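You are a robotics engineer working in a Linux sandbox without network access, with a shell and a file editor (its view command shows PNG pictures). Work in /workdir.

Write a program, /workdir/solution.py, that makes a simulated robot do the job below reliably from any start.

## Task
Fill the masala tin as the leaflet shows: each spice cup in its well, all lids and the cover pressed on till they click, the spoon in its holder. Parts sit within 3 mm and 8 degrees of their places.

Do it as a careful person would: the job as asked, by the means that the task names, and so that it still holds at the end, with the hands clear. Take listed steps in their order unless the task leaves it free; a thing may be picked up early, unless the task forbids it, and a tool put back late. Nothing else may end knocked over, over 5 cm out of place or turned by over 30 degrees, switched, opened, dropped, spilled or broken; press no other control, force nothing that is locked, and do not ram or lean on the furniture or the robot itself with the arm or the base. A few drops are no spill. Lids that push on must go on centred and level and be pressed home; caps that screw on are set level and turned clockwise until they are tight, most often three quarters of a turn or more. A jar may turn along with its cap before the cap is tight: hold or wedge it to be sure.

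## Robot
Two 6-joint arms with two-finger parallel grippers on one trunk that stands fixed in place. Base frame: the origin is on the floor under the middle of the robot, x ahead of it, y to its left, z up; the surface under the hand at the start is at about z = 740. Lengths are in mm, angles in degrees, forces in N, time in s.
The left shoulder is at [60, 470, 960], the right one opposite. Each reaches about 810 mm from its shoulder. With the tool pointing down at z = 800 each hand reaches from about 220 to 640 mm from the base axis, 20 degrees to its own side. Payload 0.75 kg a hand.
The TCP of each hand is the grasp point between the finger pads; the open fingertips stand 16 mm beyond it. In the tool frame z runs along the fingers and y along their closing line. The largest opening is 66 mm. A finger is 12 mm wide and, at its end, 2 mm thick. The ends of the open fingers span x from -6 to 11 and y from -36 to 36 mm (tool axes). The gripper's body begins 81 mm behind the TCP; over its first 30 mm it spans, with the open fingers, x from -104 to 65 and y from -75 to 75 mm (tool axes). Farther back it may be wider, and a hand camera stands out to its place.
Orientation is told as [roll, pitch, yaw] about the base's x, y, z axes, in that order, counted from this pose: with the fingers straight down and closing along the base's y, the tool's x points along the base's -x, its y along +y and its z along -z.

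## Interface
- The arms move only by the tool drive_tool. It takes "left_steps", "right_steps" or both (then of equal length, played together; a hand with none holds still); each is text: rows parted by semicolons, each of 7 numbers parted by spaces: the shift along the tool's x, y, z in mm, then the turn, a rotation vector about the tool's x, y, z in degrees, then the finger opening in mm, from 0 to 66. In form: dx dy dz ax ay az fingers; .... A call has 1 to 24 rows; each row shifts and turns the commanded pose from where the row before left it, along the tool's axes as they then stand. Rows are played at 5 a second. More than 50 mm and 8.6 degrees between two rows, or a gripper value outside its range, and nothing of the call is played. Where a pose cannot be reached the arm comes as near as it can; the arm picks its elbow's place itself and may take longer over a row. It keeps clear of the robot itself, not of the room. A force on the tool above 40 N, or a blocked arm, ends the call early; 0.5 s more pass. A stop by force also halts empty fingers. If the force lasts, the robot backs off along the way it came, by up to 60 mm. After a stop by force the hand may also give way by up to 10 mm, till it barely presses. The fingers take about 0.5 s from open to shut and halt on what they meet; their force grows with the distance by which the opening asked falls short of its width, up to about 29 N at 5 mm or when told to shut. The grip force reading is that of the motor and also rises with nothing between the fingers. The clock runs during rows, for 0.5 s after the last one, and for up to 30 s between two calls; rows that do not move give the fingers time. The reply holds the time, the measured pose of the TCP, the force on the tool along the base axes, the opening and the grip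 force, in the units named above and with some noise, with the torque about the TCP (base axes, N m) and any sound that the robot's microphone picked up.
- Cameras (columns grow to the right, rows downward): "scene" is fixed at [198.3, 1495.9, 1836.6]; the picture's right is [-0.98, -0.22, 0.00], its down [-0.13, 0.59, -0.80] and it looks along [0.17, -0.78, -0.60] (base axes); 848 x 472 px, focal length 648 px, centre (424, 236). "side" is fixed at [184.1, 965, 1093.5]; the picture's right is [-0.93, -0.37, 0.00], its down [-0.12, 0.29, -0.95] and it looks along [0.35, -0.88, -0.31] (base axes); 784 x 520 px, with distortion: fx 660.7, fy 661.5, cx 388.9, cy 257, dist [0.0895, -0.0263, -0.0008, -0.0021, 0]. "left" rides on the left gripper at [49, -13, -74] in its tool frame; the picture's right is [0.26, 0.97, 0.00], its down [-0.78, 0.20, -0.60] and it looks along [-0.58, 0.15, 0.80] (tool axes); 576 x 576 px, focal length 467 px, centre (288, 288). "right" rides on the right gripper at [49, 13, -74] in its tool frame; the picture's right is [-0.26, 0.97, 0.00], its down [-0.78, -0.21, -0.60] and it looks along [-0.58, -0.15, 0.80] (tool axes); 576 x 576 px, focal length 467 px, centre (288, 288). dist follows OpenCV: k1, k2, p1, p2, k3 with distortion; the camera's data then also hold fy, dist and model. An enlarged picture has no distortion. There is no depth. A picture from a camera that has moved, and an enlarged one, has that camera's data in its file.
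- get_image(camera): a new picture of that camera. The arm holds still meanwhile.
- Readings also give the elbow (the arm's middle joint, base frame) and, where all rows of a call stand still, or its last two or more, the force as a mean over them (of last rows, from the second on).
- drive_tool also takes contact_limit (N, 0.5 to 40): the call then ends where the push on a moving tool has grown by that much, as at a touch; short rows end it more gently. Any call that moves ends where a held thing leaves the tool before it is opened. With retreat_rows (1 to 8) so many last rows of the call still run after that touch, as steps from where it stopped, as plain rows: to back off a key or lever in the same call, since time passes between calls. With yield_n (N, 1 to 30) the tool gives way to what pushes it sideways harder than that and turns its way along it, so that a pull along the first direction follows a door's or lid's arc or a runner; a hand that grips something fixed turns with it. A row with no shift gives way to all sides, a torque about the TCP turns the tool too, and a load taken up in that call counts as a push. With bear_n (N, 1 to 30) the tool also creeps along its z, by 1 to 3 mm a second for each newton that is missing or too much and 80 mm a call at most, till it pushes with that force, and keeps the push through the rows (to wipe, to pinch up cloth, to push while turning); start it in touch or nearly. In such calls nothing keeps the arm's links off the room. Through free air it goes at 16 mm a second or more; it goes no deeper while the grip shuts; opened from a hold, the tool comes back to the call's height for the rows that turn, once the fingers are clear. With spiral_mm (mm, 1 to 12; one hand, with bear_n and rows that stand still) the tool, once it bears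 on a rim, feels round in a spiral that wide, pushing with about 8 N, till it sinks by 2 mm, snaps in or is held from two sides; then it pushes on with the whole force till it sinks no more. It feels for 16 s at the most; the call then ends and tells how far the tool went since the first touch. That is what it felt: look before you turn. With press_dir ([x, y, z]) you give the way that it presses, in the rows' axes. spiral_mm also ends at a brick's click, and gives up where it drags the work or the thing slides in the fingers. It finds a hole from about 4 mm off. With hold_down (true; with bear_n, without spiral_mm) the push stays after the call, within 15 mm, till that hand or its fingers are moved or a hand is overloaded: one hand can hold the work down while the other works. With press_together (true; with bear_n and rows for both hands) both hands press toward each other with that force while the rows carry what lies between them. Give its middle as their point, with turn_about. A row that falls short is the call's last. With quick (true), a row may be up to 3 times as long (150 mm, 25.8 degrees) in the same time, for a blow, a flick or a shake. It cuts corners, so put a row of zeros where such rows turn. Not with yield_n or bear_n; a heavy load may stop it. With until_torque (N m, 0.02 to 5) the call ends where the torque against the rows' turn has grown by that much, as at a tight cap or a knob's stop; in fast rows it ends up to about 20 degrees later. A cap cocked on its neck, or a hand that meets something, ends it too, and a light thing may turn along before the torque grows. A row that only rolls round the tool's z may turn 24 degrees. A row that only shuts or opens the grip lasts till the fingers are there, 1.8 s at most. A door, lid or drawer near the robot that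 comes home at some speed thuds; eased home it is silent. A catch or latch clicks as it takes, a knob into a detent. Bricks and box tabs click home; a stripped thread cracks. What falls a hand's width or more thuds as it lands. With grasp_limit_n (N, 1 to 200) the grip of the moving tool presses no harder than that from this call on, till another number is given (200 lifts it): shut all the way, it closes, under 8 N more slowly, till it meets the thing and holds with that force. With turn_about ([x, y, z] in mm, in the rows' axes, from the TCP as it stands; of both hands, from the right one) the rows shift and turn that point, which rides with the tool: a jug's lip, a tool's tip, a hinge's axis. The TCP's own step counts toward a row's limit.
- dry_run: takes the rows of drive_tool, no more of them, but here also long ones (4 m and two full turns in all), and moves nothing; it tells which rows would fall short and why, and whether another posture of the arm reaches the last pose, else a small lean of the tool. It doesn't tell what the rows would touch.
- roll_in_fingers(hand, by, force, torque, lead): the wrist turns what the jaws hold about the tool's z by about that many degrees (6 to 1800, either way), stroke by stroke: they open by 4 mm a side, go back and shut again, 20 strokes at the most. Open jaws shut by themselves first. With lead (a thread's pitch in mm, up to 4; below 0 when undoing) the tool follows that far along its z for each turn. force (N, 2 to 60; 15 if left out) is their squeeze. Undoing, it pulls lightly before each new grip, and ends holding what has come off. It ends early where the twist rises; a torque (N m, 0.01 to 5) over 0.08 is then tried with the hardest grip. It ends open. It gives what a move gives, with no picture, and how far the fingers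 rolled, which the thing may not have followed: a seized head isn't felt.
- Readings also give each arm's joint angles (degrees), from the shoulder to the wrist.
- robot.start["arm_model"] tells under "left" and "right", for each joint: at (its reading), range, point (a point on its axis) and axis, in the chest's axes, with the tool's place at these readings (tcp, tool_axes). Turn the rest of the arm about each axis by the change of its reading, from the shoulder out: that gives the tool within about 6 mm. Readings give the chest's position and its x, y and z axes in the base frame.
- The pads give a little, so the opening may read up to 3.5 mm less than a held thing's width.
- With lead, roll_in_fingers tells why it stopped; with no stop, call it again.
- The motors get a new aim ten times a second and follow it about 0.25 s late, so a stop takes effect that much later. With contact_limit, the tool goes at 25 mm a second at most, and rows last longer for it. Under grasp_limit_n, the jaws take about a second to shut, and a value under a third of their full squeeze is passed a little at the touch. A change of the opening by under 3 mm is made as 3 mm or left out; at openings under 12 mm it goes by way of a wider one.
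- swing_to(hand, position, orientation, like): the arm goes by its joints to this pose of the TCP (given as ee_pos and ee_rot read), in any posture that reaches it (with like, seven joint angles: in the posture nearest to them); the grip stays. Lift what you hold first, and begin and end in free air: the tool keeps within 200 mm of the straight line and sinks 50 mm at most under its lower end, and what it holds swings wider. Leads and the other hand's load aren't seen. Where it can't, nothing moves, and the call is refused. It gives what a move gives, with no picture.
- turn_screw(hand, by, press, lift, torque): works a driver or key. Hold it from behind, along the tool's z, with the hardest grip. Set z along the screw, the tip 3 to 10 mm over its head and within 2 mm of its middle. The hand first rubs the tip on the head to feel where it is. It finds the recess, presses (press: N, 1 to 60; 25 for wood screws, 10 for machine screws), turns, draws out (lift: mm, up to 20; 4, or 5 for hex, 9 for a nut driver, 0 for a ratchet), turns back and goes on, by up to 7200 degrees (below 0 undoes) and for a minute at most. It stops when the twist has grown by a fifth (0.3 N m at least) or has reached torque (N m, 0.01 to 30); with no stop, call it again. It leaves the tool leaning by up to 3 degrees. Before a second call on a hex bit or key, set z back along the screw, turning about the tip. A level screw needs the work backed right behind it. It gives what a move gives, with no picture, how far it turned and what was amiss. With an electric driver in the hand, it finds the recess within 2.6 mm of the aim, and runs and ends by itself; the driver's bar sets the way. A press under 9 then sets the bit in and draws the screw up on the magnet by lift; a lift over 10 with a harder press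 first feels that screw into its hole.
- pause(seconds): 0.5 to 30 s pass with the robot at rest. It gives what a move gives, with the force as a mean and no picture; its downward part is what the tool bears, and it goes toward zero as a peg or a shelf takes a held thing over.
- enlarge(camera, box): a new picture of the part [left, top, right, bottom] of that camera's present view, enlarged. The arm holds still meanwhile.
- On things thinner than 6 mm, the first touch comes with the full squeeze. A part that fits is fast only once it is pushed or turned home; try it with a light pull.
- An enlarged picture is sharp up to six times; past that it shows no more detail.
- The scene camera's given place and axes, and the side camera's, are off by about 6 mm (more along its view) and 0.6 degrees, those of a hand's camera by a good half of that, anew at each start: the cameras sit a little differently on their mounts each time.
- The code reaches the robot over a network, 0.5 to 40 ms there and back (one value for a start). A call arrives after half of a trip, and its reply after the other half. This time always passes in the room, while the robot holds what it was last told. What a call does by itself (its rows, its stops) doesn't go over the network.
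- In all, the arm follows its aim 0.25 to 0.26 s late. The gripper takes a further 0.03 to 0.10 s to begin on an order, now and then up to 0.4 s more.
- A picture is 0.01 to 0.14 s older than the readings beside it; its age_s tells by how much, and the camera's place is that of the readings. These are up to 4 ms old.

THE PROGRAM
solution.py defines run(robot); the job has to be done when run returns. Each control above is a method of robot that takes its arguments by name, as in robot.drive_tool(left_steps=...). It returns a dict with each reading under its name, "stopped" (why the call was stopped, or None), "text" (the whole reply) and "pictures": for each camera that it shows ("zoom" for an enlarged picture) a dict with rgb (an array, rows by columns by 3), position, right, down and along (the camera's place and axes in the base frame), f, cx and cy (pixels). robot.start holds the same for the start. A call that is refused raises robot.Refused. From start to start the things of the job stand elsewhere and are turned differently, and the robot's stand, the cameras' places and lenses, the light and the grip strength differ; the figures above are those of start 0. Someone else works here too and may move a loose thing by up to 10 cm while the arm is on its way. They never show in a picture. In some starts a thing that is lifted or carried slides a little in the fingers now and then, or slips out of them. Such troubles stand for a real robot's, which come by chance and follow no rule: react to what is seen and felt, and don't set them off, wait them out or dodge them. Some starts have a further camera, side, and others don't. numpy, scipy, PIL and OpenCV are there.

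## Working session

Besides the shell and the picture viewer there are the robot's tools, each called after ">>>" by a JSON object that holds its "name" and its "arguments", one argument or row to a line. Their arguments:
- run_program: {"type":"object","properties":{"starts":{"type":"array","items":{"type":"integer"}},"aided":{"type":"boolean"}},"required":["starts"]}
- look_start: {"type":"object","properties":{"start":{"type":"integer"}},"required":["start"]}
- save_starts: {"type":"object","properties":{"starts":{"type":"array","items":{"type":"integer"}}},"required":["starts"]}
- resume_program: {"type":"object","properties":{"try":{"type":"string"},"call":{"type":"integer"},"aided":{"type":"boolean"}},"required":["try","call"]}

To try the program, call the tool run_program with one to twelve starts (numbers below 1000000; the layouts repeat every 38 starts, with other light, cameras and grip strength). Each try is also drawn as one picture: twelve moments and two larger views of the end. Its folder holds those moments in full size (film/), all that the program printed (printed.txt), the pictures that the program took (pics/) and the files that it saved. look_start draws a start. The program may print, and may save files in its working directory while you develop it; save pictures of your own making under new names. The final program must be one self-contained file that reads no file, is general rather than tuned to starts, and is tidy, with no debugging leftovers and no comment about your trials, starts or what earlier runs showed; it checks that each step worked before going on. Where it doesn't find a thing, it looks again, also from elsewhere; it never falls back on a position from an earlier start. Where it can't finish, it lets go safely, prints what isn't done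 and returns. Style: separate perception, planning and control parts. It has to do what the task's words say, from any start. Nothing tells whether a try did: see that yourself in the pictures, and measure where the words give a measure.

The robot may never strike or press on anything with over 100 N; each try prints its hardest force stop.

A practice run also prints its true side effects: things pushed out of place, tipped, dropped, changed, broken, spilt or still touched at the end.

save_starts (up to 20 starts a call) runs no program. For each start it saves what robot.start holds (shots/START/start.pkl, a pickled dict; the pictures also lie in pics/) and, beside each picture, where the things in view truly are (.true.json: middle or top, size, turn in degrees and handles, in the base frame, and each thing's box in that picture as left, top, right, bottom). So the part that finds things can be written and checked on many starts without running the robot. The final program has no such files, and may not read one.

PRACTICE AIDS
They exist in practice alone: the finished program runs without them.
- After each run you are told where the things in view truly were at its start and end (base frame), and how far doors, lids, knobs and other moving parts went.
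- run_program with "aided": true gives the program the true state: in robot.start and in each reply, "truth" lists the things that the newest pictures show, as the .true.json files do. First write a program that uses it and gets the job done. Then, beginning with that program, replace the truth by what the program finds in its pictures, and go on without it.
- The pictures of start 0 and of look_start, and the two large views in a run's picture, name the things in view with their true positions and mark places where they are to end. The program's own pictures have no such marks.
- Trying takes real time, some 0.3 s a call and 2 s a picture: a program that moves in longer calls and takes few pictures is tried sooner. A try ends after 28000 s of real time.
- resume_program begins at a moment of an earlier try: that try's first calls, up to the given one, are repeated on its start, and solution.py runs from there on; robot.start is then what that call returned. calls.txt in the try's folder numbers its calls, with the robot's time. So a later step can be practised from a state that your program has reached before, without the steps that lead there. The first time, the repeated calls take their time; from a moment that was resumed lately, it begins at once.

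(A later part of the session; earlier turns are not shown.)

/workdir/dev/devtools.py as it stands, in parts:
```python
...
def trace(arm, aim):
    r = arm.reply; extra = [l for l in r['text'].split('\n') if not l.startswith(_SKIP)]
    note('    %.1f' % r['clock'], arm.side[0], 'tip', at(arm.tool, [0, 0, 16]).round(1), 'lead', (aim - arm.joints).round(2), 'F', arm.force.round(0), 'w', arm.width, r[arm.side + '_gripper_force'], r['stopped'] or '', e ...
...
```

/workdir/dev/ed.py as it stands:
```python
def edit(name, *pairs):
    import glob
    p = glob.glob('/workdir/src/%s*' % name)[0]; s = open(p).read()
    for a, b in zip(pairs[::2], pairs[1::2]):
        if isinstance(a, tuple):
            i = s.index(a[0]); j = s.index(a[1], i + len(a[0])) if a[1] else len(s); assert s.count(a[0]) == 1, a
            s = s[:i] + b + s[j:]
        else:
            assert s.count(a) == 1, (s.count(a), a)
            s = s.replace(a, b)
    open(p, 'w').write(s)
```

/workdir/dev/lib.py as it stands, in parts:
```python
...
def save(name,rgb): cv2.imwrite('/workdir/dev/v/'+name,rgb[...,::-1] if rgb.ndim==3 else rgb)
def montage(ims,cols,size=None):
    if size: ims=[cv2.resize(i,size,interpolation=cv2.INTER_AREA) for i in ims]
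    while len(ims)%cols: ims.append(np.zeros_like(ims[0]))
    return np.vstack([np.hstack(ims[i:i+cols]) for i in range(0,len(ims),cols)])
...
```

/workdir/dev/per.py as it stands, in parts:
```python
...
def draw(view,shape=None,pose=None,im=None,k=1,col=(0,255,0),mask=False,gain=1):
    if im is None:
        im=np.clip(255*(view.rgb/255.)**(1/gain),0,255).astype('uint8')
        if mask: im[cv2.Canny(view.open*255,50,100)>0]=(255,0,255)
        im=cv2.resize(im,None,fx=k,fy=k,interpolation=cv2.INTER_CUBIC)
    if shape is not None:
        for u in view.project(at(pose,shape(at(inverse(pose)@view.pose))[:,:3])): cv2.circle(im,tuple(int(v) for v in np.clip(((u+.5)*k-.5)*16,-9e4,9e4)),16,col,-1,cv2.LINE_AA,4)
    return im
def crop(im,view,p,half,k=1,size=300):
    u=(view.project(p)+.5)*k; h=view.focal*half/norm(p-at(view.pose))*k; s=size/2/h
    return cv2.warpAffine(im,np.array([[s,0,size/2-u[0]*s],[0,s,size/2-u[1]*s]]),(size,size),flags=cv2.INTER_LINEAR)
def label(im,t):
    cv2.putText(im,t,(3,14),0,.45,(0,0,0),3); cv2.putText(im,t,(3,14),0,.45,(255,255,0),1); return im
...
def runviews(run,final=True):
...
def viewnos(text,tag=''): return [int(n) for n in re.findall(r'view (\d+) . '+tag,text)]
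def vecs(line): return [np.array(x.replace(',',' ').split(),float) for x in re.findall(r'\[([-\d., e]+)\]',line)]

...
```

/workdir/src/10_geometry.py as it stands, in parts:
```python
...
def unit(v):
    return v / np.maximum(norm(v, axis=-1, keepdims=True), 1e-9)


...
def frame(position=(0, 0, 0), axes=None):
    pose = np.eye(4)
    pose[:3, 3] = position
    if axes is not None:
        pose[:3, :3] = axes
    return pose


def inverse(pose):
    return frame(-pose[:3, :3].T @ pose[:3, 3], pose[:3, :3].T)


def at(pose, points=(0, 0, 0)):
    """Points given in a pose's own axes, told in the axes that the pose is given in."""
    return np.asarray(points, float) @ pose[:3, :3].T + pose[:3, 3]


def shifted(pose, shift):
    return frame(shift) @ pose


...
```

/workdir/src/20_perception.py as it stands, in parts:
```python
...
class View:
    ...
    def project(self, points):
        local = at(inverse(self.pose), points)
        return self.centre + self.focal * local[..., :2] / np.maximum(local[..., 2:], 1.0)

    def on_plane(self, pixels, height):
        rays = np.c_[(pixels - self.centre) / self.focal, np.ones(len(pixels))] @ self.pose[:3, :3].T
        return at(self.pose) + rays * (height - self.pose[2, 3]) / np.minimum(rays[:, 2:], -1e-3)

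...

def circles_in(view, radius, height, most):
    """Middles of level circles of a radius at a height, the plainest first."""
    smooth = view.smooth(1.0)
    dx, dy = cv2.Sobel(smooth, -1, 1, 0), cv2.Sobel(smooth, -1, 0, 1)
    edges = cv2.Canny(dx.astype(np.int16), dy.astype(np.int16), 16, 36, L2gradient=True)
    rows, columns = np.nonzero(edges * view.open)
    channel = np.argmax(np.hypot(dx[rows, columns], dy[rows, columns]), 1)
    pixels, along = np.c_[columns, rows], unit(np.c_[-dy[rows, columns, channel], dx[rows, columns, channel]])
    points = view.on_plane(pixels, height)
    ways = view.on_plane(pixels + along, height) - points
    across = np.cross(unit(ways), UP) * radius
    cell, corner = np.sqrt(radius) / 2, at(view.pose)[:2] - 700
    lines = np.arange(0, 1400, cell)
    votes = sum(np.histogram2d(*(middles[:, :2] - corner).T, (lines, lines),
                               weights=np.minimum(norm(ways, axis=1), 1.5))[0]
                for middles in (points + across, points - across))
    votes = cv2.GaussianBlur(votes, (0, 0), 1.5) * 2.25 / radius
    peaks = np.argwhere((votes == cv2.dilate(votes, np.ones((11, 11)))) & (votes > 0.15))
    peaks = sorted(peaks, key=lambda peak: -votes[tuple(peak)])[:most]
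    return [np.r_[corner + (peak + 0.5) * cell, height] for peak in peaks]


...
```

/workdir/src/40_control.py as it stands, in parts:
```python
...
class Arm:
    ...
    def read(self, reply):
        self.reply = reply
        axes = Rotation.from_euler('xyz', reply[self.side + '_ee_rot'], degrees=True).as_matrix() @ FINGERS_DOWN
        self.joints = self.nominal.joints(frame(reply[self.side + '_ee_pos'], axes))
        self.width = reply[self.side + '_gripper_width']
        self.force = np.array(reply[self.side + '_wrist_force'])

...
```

```bash
cd /workdir/dev; cat >> per.py <<'E'
def drops(pat='021_*'):
    out=[]
    for d in sorted(glob.glob('/workdir/runs/'+pat)):
        t=open(d+'/trace.txt').read()
        for m in re.finditer(r'DROPPED ([a-z ]+) (\[.*\])',t): out.append((os.path.basename(d),m[1],vecs(m[2])[0],viewnos(t[m.end():])[:3]))
    return out
E
cat > t.py <<'E'
from per import *
import sys
D=drops(); print(len(D))
for name,sel in (('z.png',lambda n:'cup' in n),('z2.png',lambda n:'lid' in n),('z3.png',lambda n:n in('spoon','cover'))):
    ims=[]
    for i,(run,n,p,vs) in enumerate(D):
        if sel(n):
            v=runviews(run)[vs[0 if n!='cover' else 1]]; ims.append(label(crop(draw(v,gain=1.2),v,np.r_[p[:2],765],85 if name!='z3.png' else 150,size=220 if name!='z3.png' else 330),'%d %s %s'%(i,run[9:],n)))
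    save(name,montage(ims,7 if name!='z3.png' else 4))
print(runviews('021_start12').rec[60]['truth'][:3])
E
python t.py; grep -B12 -A12 "rock salt cup is not home" ../runs/021_start12/trace.txt | grep -v lead | cut -c1-160
```

```text
78
[{'name': 'round spice tin', 'centre': [348.0, -42.0, 772.0], 'size': [222.0, 196.0, 64.0], 'yaw': -92.0, 'tilt': 0, 'foot_top_z': [740.0, 804.0]}, {'name': 'cardamom cup', 'centre': [349.0, -29.0, 762.0], 'size': [54.0, 54.0, 36.0], 'yaw': -64.0, 'tilt': 0, 'foot_top_z': [744.0, 780.0]}, {'name': 'turmeric cup', 'centre': [281.0, -29.0, 774.0], 'size': [54.0, 54.0, 36.0], 'yaw': -97.0, 'tilt': 63, 'foot_top_z': [733.0, 815.0]}]
  view 39 l look_at<inspect<try_to_install<persist
  locate rock salt cup (np.float64(0.57), array([383.97,  20.16, 780.11]), np.float64(0.7))
  find rock salt cup 0 {}
  view 40 l look_at<inspect<try_to_install<persist
  locate rock salt cup None
  find rock salt cup 0 {}
  view 41 l look_at<inspect<try_to_install<persist
  locate rock salt cup (np.float64(0.63), array([384.67,  20.61, 775.59]), np.float64(14.2))
  tin 0.64 0.77 [351.13 -31.76 740.39] -92.5 0.2
confirm rock salt cup [-0.62  0.39 -4.88] 14.2 93.4
SETBACK the rock salt cup is not home
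tin place [351.13 -31.76 740.39] [502. -80. 740.] 79.41638671412954 214.2042152144863 704.4588123821401 592.2775625068317
  view 42 l look_at<inspect<try_to_install<persist
  locate rock salt cup (np.float64(0.58), array([384.13,  19.82, 780.25]), np.float64(0.6))
  tin 0.61 0.79 [351.59 -32.18 740.15] -92.4 0.2
confirm rock salt cup [-0.17 -0.56  0.06] 0.8 92.4
pick rock salt cup left 0.03 [ 59.42  58.32  48.77 -13.23  78.92 -60.82] lean 12
  view 43 l grip<try_to_install<persist<install
  before grip 0.55 1.0 [-0.28 -0.04 -0.13] 0.2
```

View /workdir/dev/v/z.png

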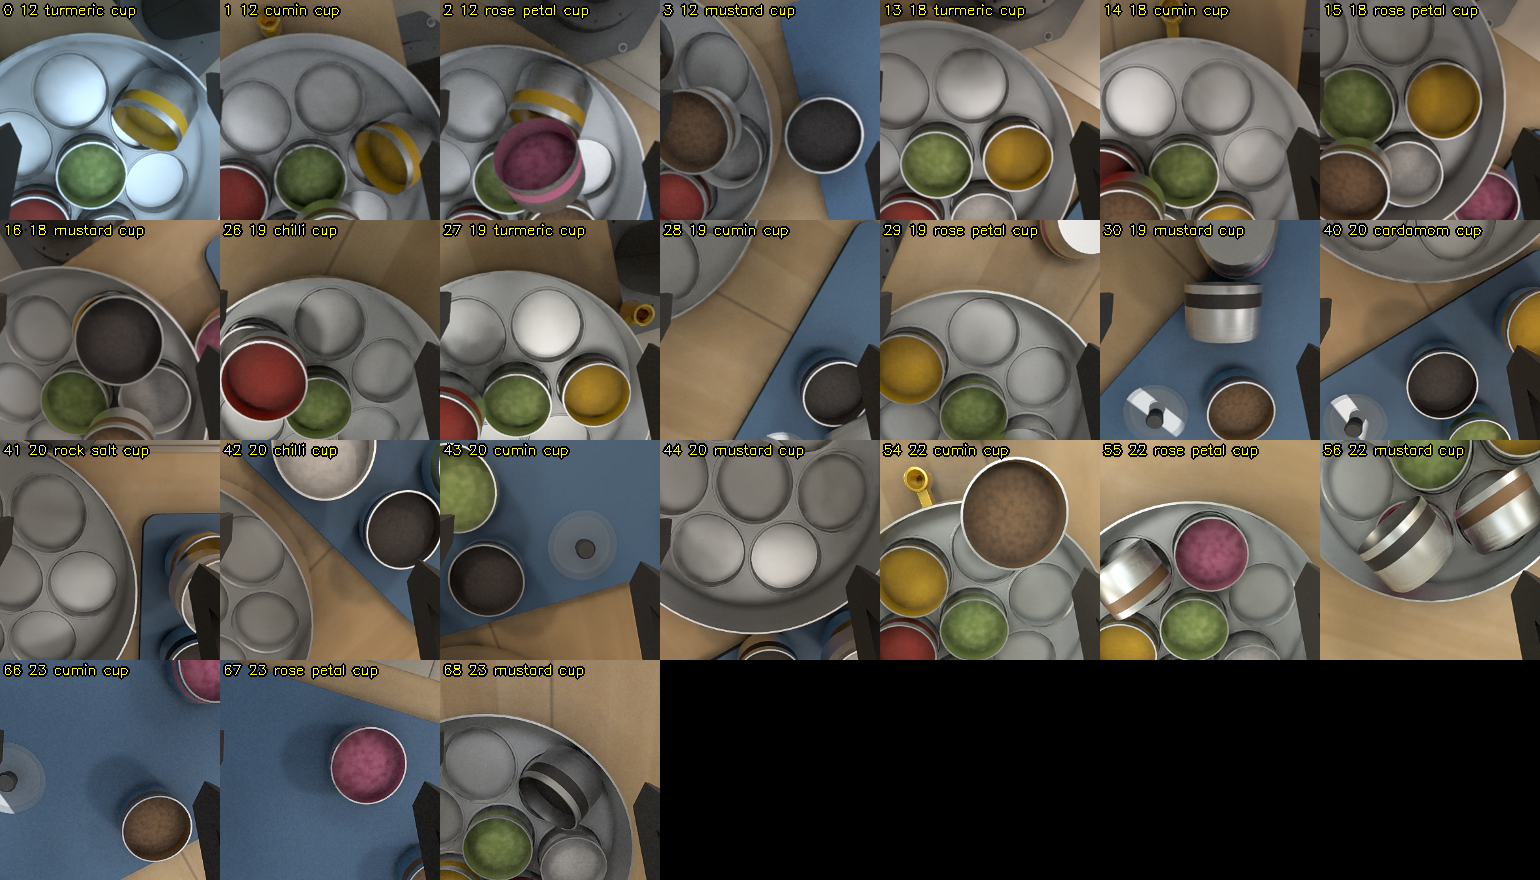

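View /workdir/dev/v/z2.png

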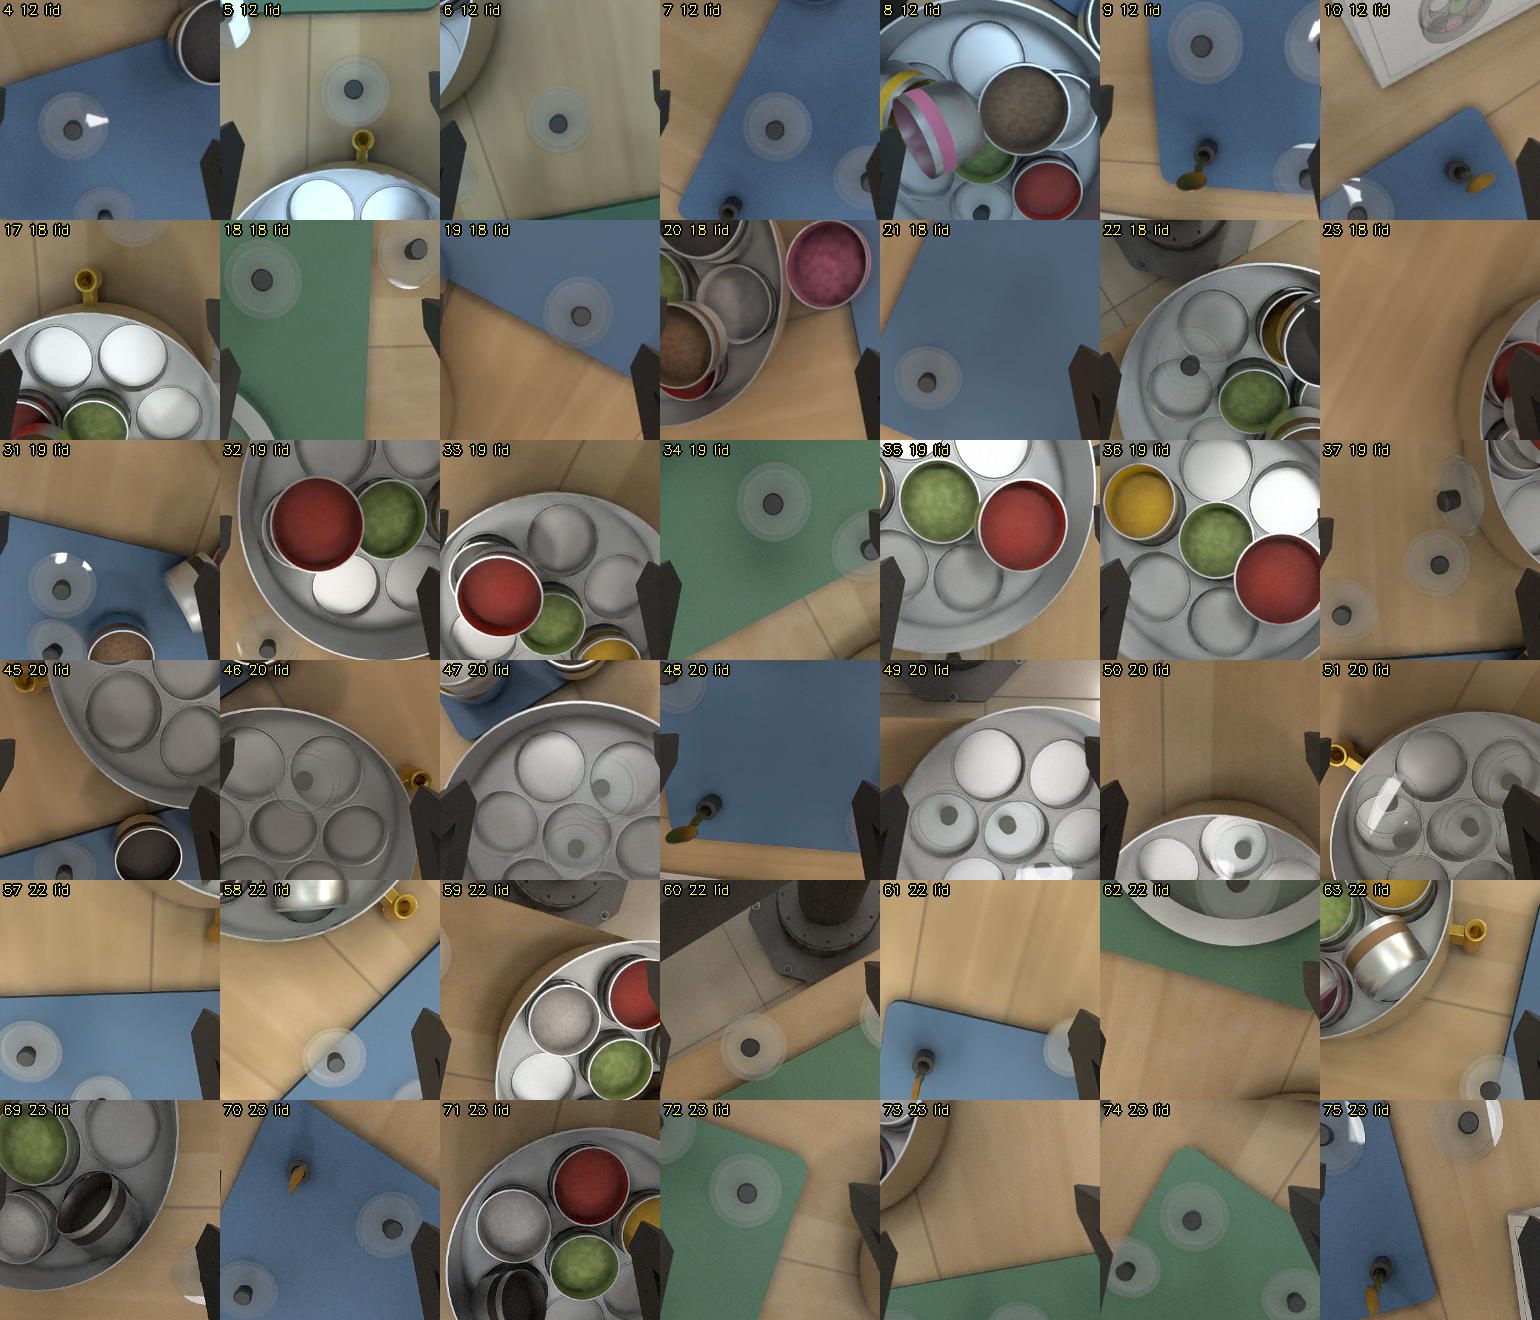

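View /workdir/dev/v/z3.png

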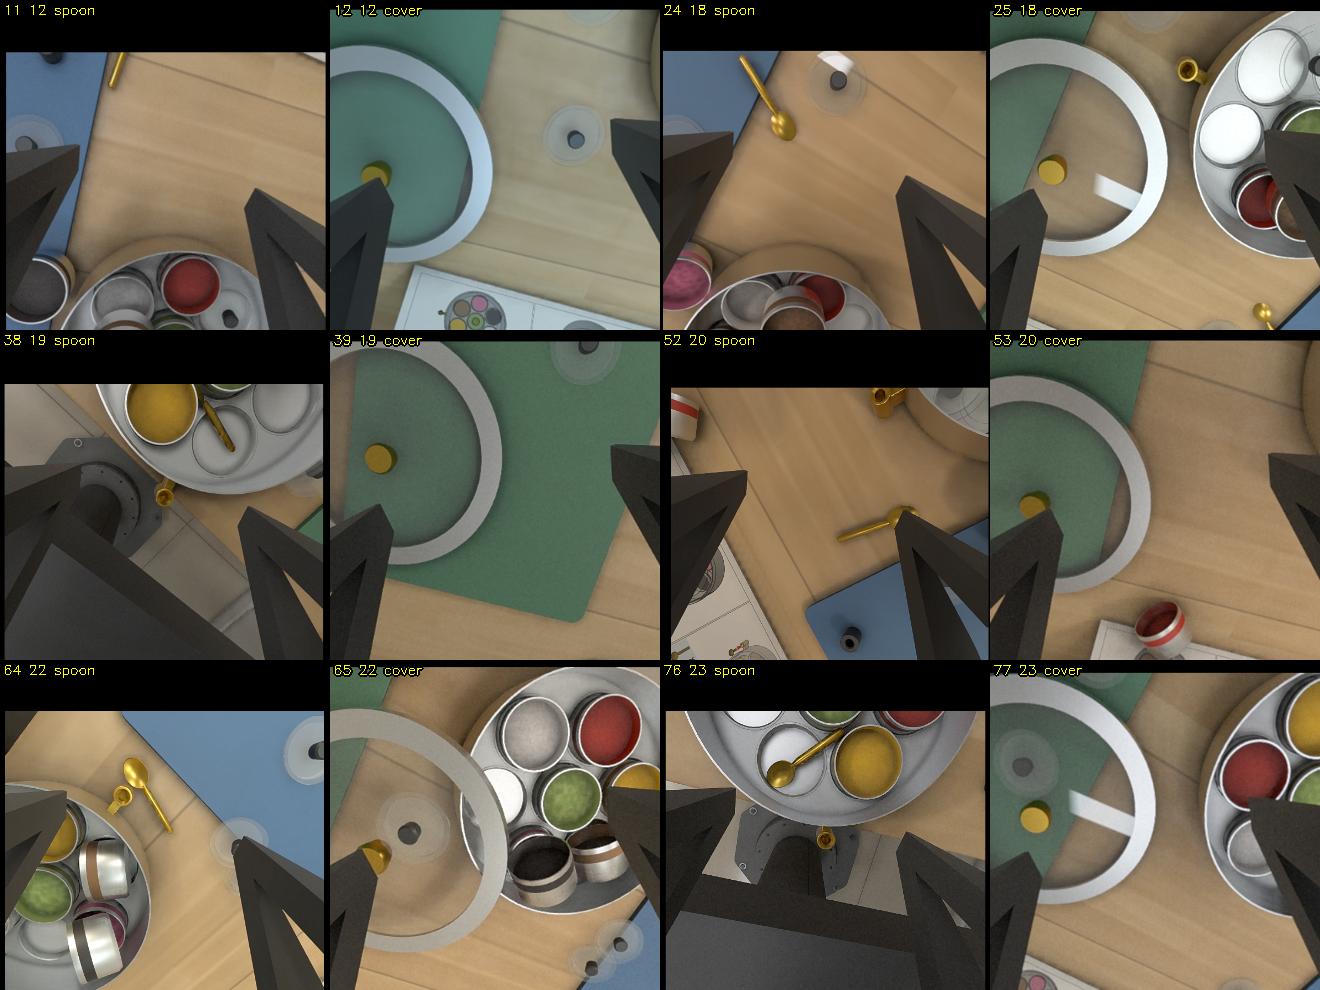

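```bash
cd /workdir/dev && python - <<'E'
from ed import edit
edit('20', ("def circles_in(view, radius, height, most):", "    points = view.on_plane(pixels, height)"), '''def edges_in(view):
    """The pixels on a picture's edges, and the ways that the edges run."""
    smooth = view.smooth(1.0)
    dx, dy = cv2.Sobel(smooth, -1, 1, 0), cv2.Sobel(smooth, -1, 0, 1)
    edges = cv2.Canny(dx.astype(np.int16), dy.astype(np.int16), 16, 36, L2gradient=True)
    rows, columns = np.nonzero(edges * view.open)
    channel = np.argmax(np.hypot(dx[rows, columns], dy[rows, columns]), 1)
    return np.c_[columns, rows], unit(np.c_[-dy[rows, columns, channel], dx[rows, columns, channel]])


def scan(shape, view, attitudes, heights, most, step=3, tile=48):
    """The poses, all over a picture, at which a shape's outline comes nearest to edges that run its way."""
    def sector(ways):
        return np.rint(np.arctan2(ways[:, 1], ways[:, 0]) * 16 / np.pi).astype(int) % 16

    pixels, ways = edges_in(view)
    free = np.ones((16, *view.open.shape), np.uint8)
    for slack in (-1, 0, 1):
        free[(sector(ways) + slack) % 16, pixels[:, 1], pixels[:, 0]] = 0
    distances = np.array([cv2.distanceTransform(layer, cv2.DIST_L2, 3)[::step, ::step] for layer in free])
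    nearness = np.pad(np.exp(-(distances / 5) ** 2), ((0, 0), (2 * tile, 2 * tile), (2 * tile, 2 * tile)))
    tiles = np.lib.stride_tricks.sliding_window_view(nearness, (tile, tile), (1, 2))
    found = []
    for corner, height in itertools.product(itertools.product(range(0, len(distances[0]), tile), repeat=2), heights):
        middle = (np.array(corner) + tile / 2) * step
        for pose in frame(view.on_plane(middle[None], height)[0]) @ attitudes:
            outline = shape(at(inverse(pose) @ view.pose))[::2]
            here, ahead = (view.project(at(pose, outline[:, :3] + t * outline[:, 3:6])) for t in (0, 0.1))
            cells = np.clip(np.rint((here - middle) / step).astype(int) + 2 * tile, 0, 4 * tile) + corner
            scores = tiles[sector(ahead - here), cells[:, 1], cells[:, 0]].mean(0)
            pixel = (np.array(divmod(np.argmax(scores), tile))[::-1] + corner) * step
            spots = view.on_plane(np.array([pixel, middle]), height)
            found.append((scores.max(), shifted(pose, spots[0] - spots[1])))
    return [pose for _, pose in sorted(found, key=lambda entry: -entry[0])[:most]]


def circles_in(view, radius, height, most):
    """Middles of level circles of a radius at a height, the plainest first."""
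    pixels, along = edges_in(view)
''')
E
cat > t.py <<'E'
from per import *
# truth list of fallen things and views
D=drops(); 
for run in sorted({d[0] for d in D}):
    V=runviews(run); seen={}
    for i,r in enumerate(V.rec):
        if r['tag'][0]!='look_at' or i<25: continue
        for t in r['truth'] or []:
            if 'centre' in t and (t.get('tilt',0)>24 or ('cup' in t['name'] and t['centre'][2]>790)): seen.setdefault((t['name'],tuple(t['centre']),t['tilt']),[]).append(i)
    for k,v in seen.items(): print(run,k,v[:8])
E
python t.py
```

```text
021_start12 ('turmeric cup', (281.0, -29.0, 774.0), 63) [55, 56, 57, 58, 61, 62, 63, 64]
021_start12 ('cumin cup', (349.0, 13.0, 798.0), 0) [61, 62, 63, 64]
021_start12 ('turmeric cup', (281.0, -29.0, 774.0), 62) [67, 68, 69, 70, 73, 74, 75, 76]
021_start12 ('rose petal cup', (316.0, -20.0, 809.0), 55) [67, 68, 69, 70, 73, 74, 75, 76]
021_start12 ('cumin cup', (356.0, 17.0, 798.0), 0) [67, 68, 69, 70, 73, 74, 75, 76]
021_start12 ('brass spice spoon', (608.0, 72.0, 744.0), 90) [121, 122, 123, 124, 127, 128, 129]
021_start18 ('cumin cup', (384.0, 18.0, 798.0), 0) [58, 59, 60, 61, 64, 65, 66, 67]
021_start18 ('mustard seed cup', (315.0, 60.0, 798.0), 0) [70, 71, 72, 73, 76, 77, 78, 79]
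021_start18 ('brass spice spoon', (540.0, 125.0, 749.0), 101) [118, 119, 120, 121, 124, 125, 126]
021_start19 ('chilli cup', (401.0, 10.0, 798.0), 0) [44, 45, 46, 47, 50, 51, 52, 53]
021_start19 ('cumin cup', (442.0, 275.0, 778.0), 53) [56, 57, 58, 59, 62, 63, 64, 65]
021_start19 ('rose petal cup', (351.0, 188.0, 766.0), 180) [62, 63, 64, 65]
021_start19 ('mustard seed cup', (394.0, 207.0, 775.0), 90) [68, 69, 70, 71, 74, 75, 76, 77]
021_start19 ('rose petal cup', (351.0, 179.0, 765.0), 163) [68, 69, 70, 71, 74, 75, 76, 77]
021_start19 ('chilli cup', (401.0, 9.0, 798.0), 0) [86, 87, 88, 89, 92, 93, 94, 95]
021_start19 ('clear cup lid', (462.0, 56.0, 768.0), 71) [86, 87, 88, 89, 92, 93, 94, 95]
021_start19 ('clear cup lid', (348.0, -85.0, 776.0), 90) [104, 105, 106, 107, 110, 111, 112, 113]
021_start19 ('brass spice spoon', (318.0, 0.0, 758.0), 74) [116, 117, 118, 119, 122, 123, 124]
021_start20 ('rock salt cup', (387.0, 175.0, 802.0), 0) [35, 36, 37, 38, 41, 42, 43, 44]
021_start20 ('chilli cup', (687.0, -110.0, 767.0), 90) [41]
021_start20 ('chilli cup', (685.0, -108.0, 767.0), 90) [42, 43, 44, 45, 48, 49, 50, 51]
021_start20 ('cumin cup', (566.0, 364.0, 775.0), 90) [48]
021_start20 ('cumin cup', (571.0, 380.0, 775.0), 90) [49, 50, 51, 53, 56, 57, 58, 59]
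021_start20 ('clear cup lid', (425.0, 52.0, 755.0), 180) [68, 69, 70, 71]
021_start20 ('clear cup lid', (424.0, 51.0, 755.0), 178) [74, 75, 76, 77, 80, 81, 82, 83]
021_start20 ('clear cup lid', (382.0, 15.0, 755.0), 180) [74, 75, 76, 77, 80, 81, 82, 83]
021_start20 ('clear cup lid', (424.0, 52.0, 755.0), 180) [86, 87, 88, 89, 92, 93, 94, 95]
021_start20 ('clear cup lid', (381.0, 17.0, 755.0), 178) [86, 87, 88, 89, 92, 93, 94, 95]
021_start20 ('clear cup lid', (372.0, -33.0, 755.0), 176) [86, 87, 88, 89, 92, 93, 94, 95]
021_start20 ('clear cup lid', (454.0, 30.0, 758.0), 164) [98, 99, 100, 101, 104, 105, 106, 107]
021_start20 ('clear cup lid', (429.0, 54.0, 757.0), 149) [98, 99, 100, 101, 104, 105, 106, 107]
021_start20 ('clear cup lid', (380.0, 17.0, 755.0), 177) [98, 99, 100, 101, 104, 105, 106, 107]
021_start20 ('clear cup lid', (371.0, -34.0, 755.0), 176) [98, 99, 100, 101, 104, 105, 106, 107]
021_start20 ('brass spice spoon', (560.0, 96.0, 744.0), 90) [104, 105, 106, 107, 110, 111, 112]
021_start22 ('cumin cup', (391.0, 106.0, 822.0), 0) [57, 58, 59, 60]
021_start22 ('cumin cup', (375.0, 81.0, 771.0), 90) [63, 64, 65, 66, 69, 70, 71, 72]
021_start22 ('mustard seed cup', (409.0, 27.0, 799.0), 74) [69, 70, 71, 72, 75, 76, 77, 78]
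021_start22 ('clear cup lid', (492.0, 166.0, 759.0), 26) [111, 112, 113, 114, 117, 118, 119, 120]
021_start22 ('brass spice spoon', (361.0, 153.0, 744.0), 90) [117, 118, 119, 120, 123, 124, 125]
021_start22 ('clear cup lid', (421.0, -88.0, 813.0), 17) [123, 124, 125]
021_start23 ('mustard seed cup', (396.0, 66.0, 774.0), 58) [71, 72, 73, 74, 77, 78, 79, 80]
021_start23 ('brass spice spoon', (295.0, 29.0, 755.0), 103) [119, 120, 121, 122, 125, 126, 127]
```

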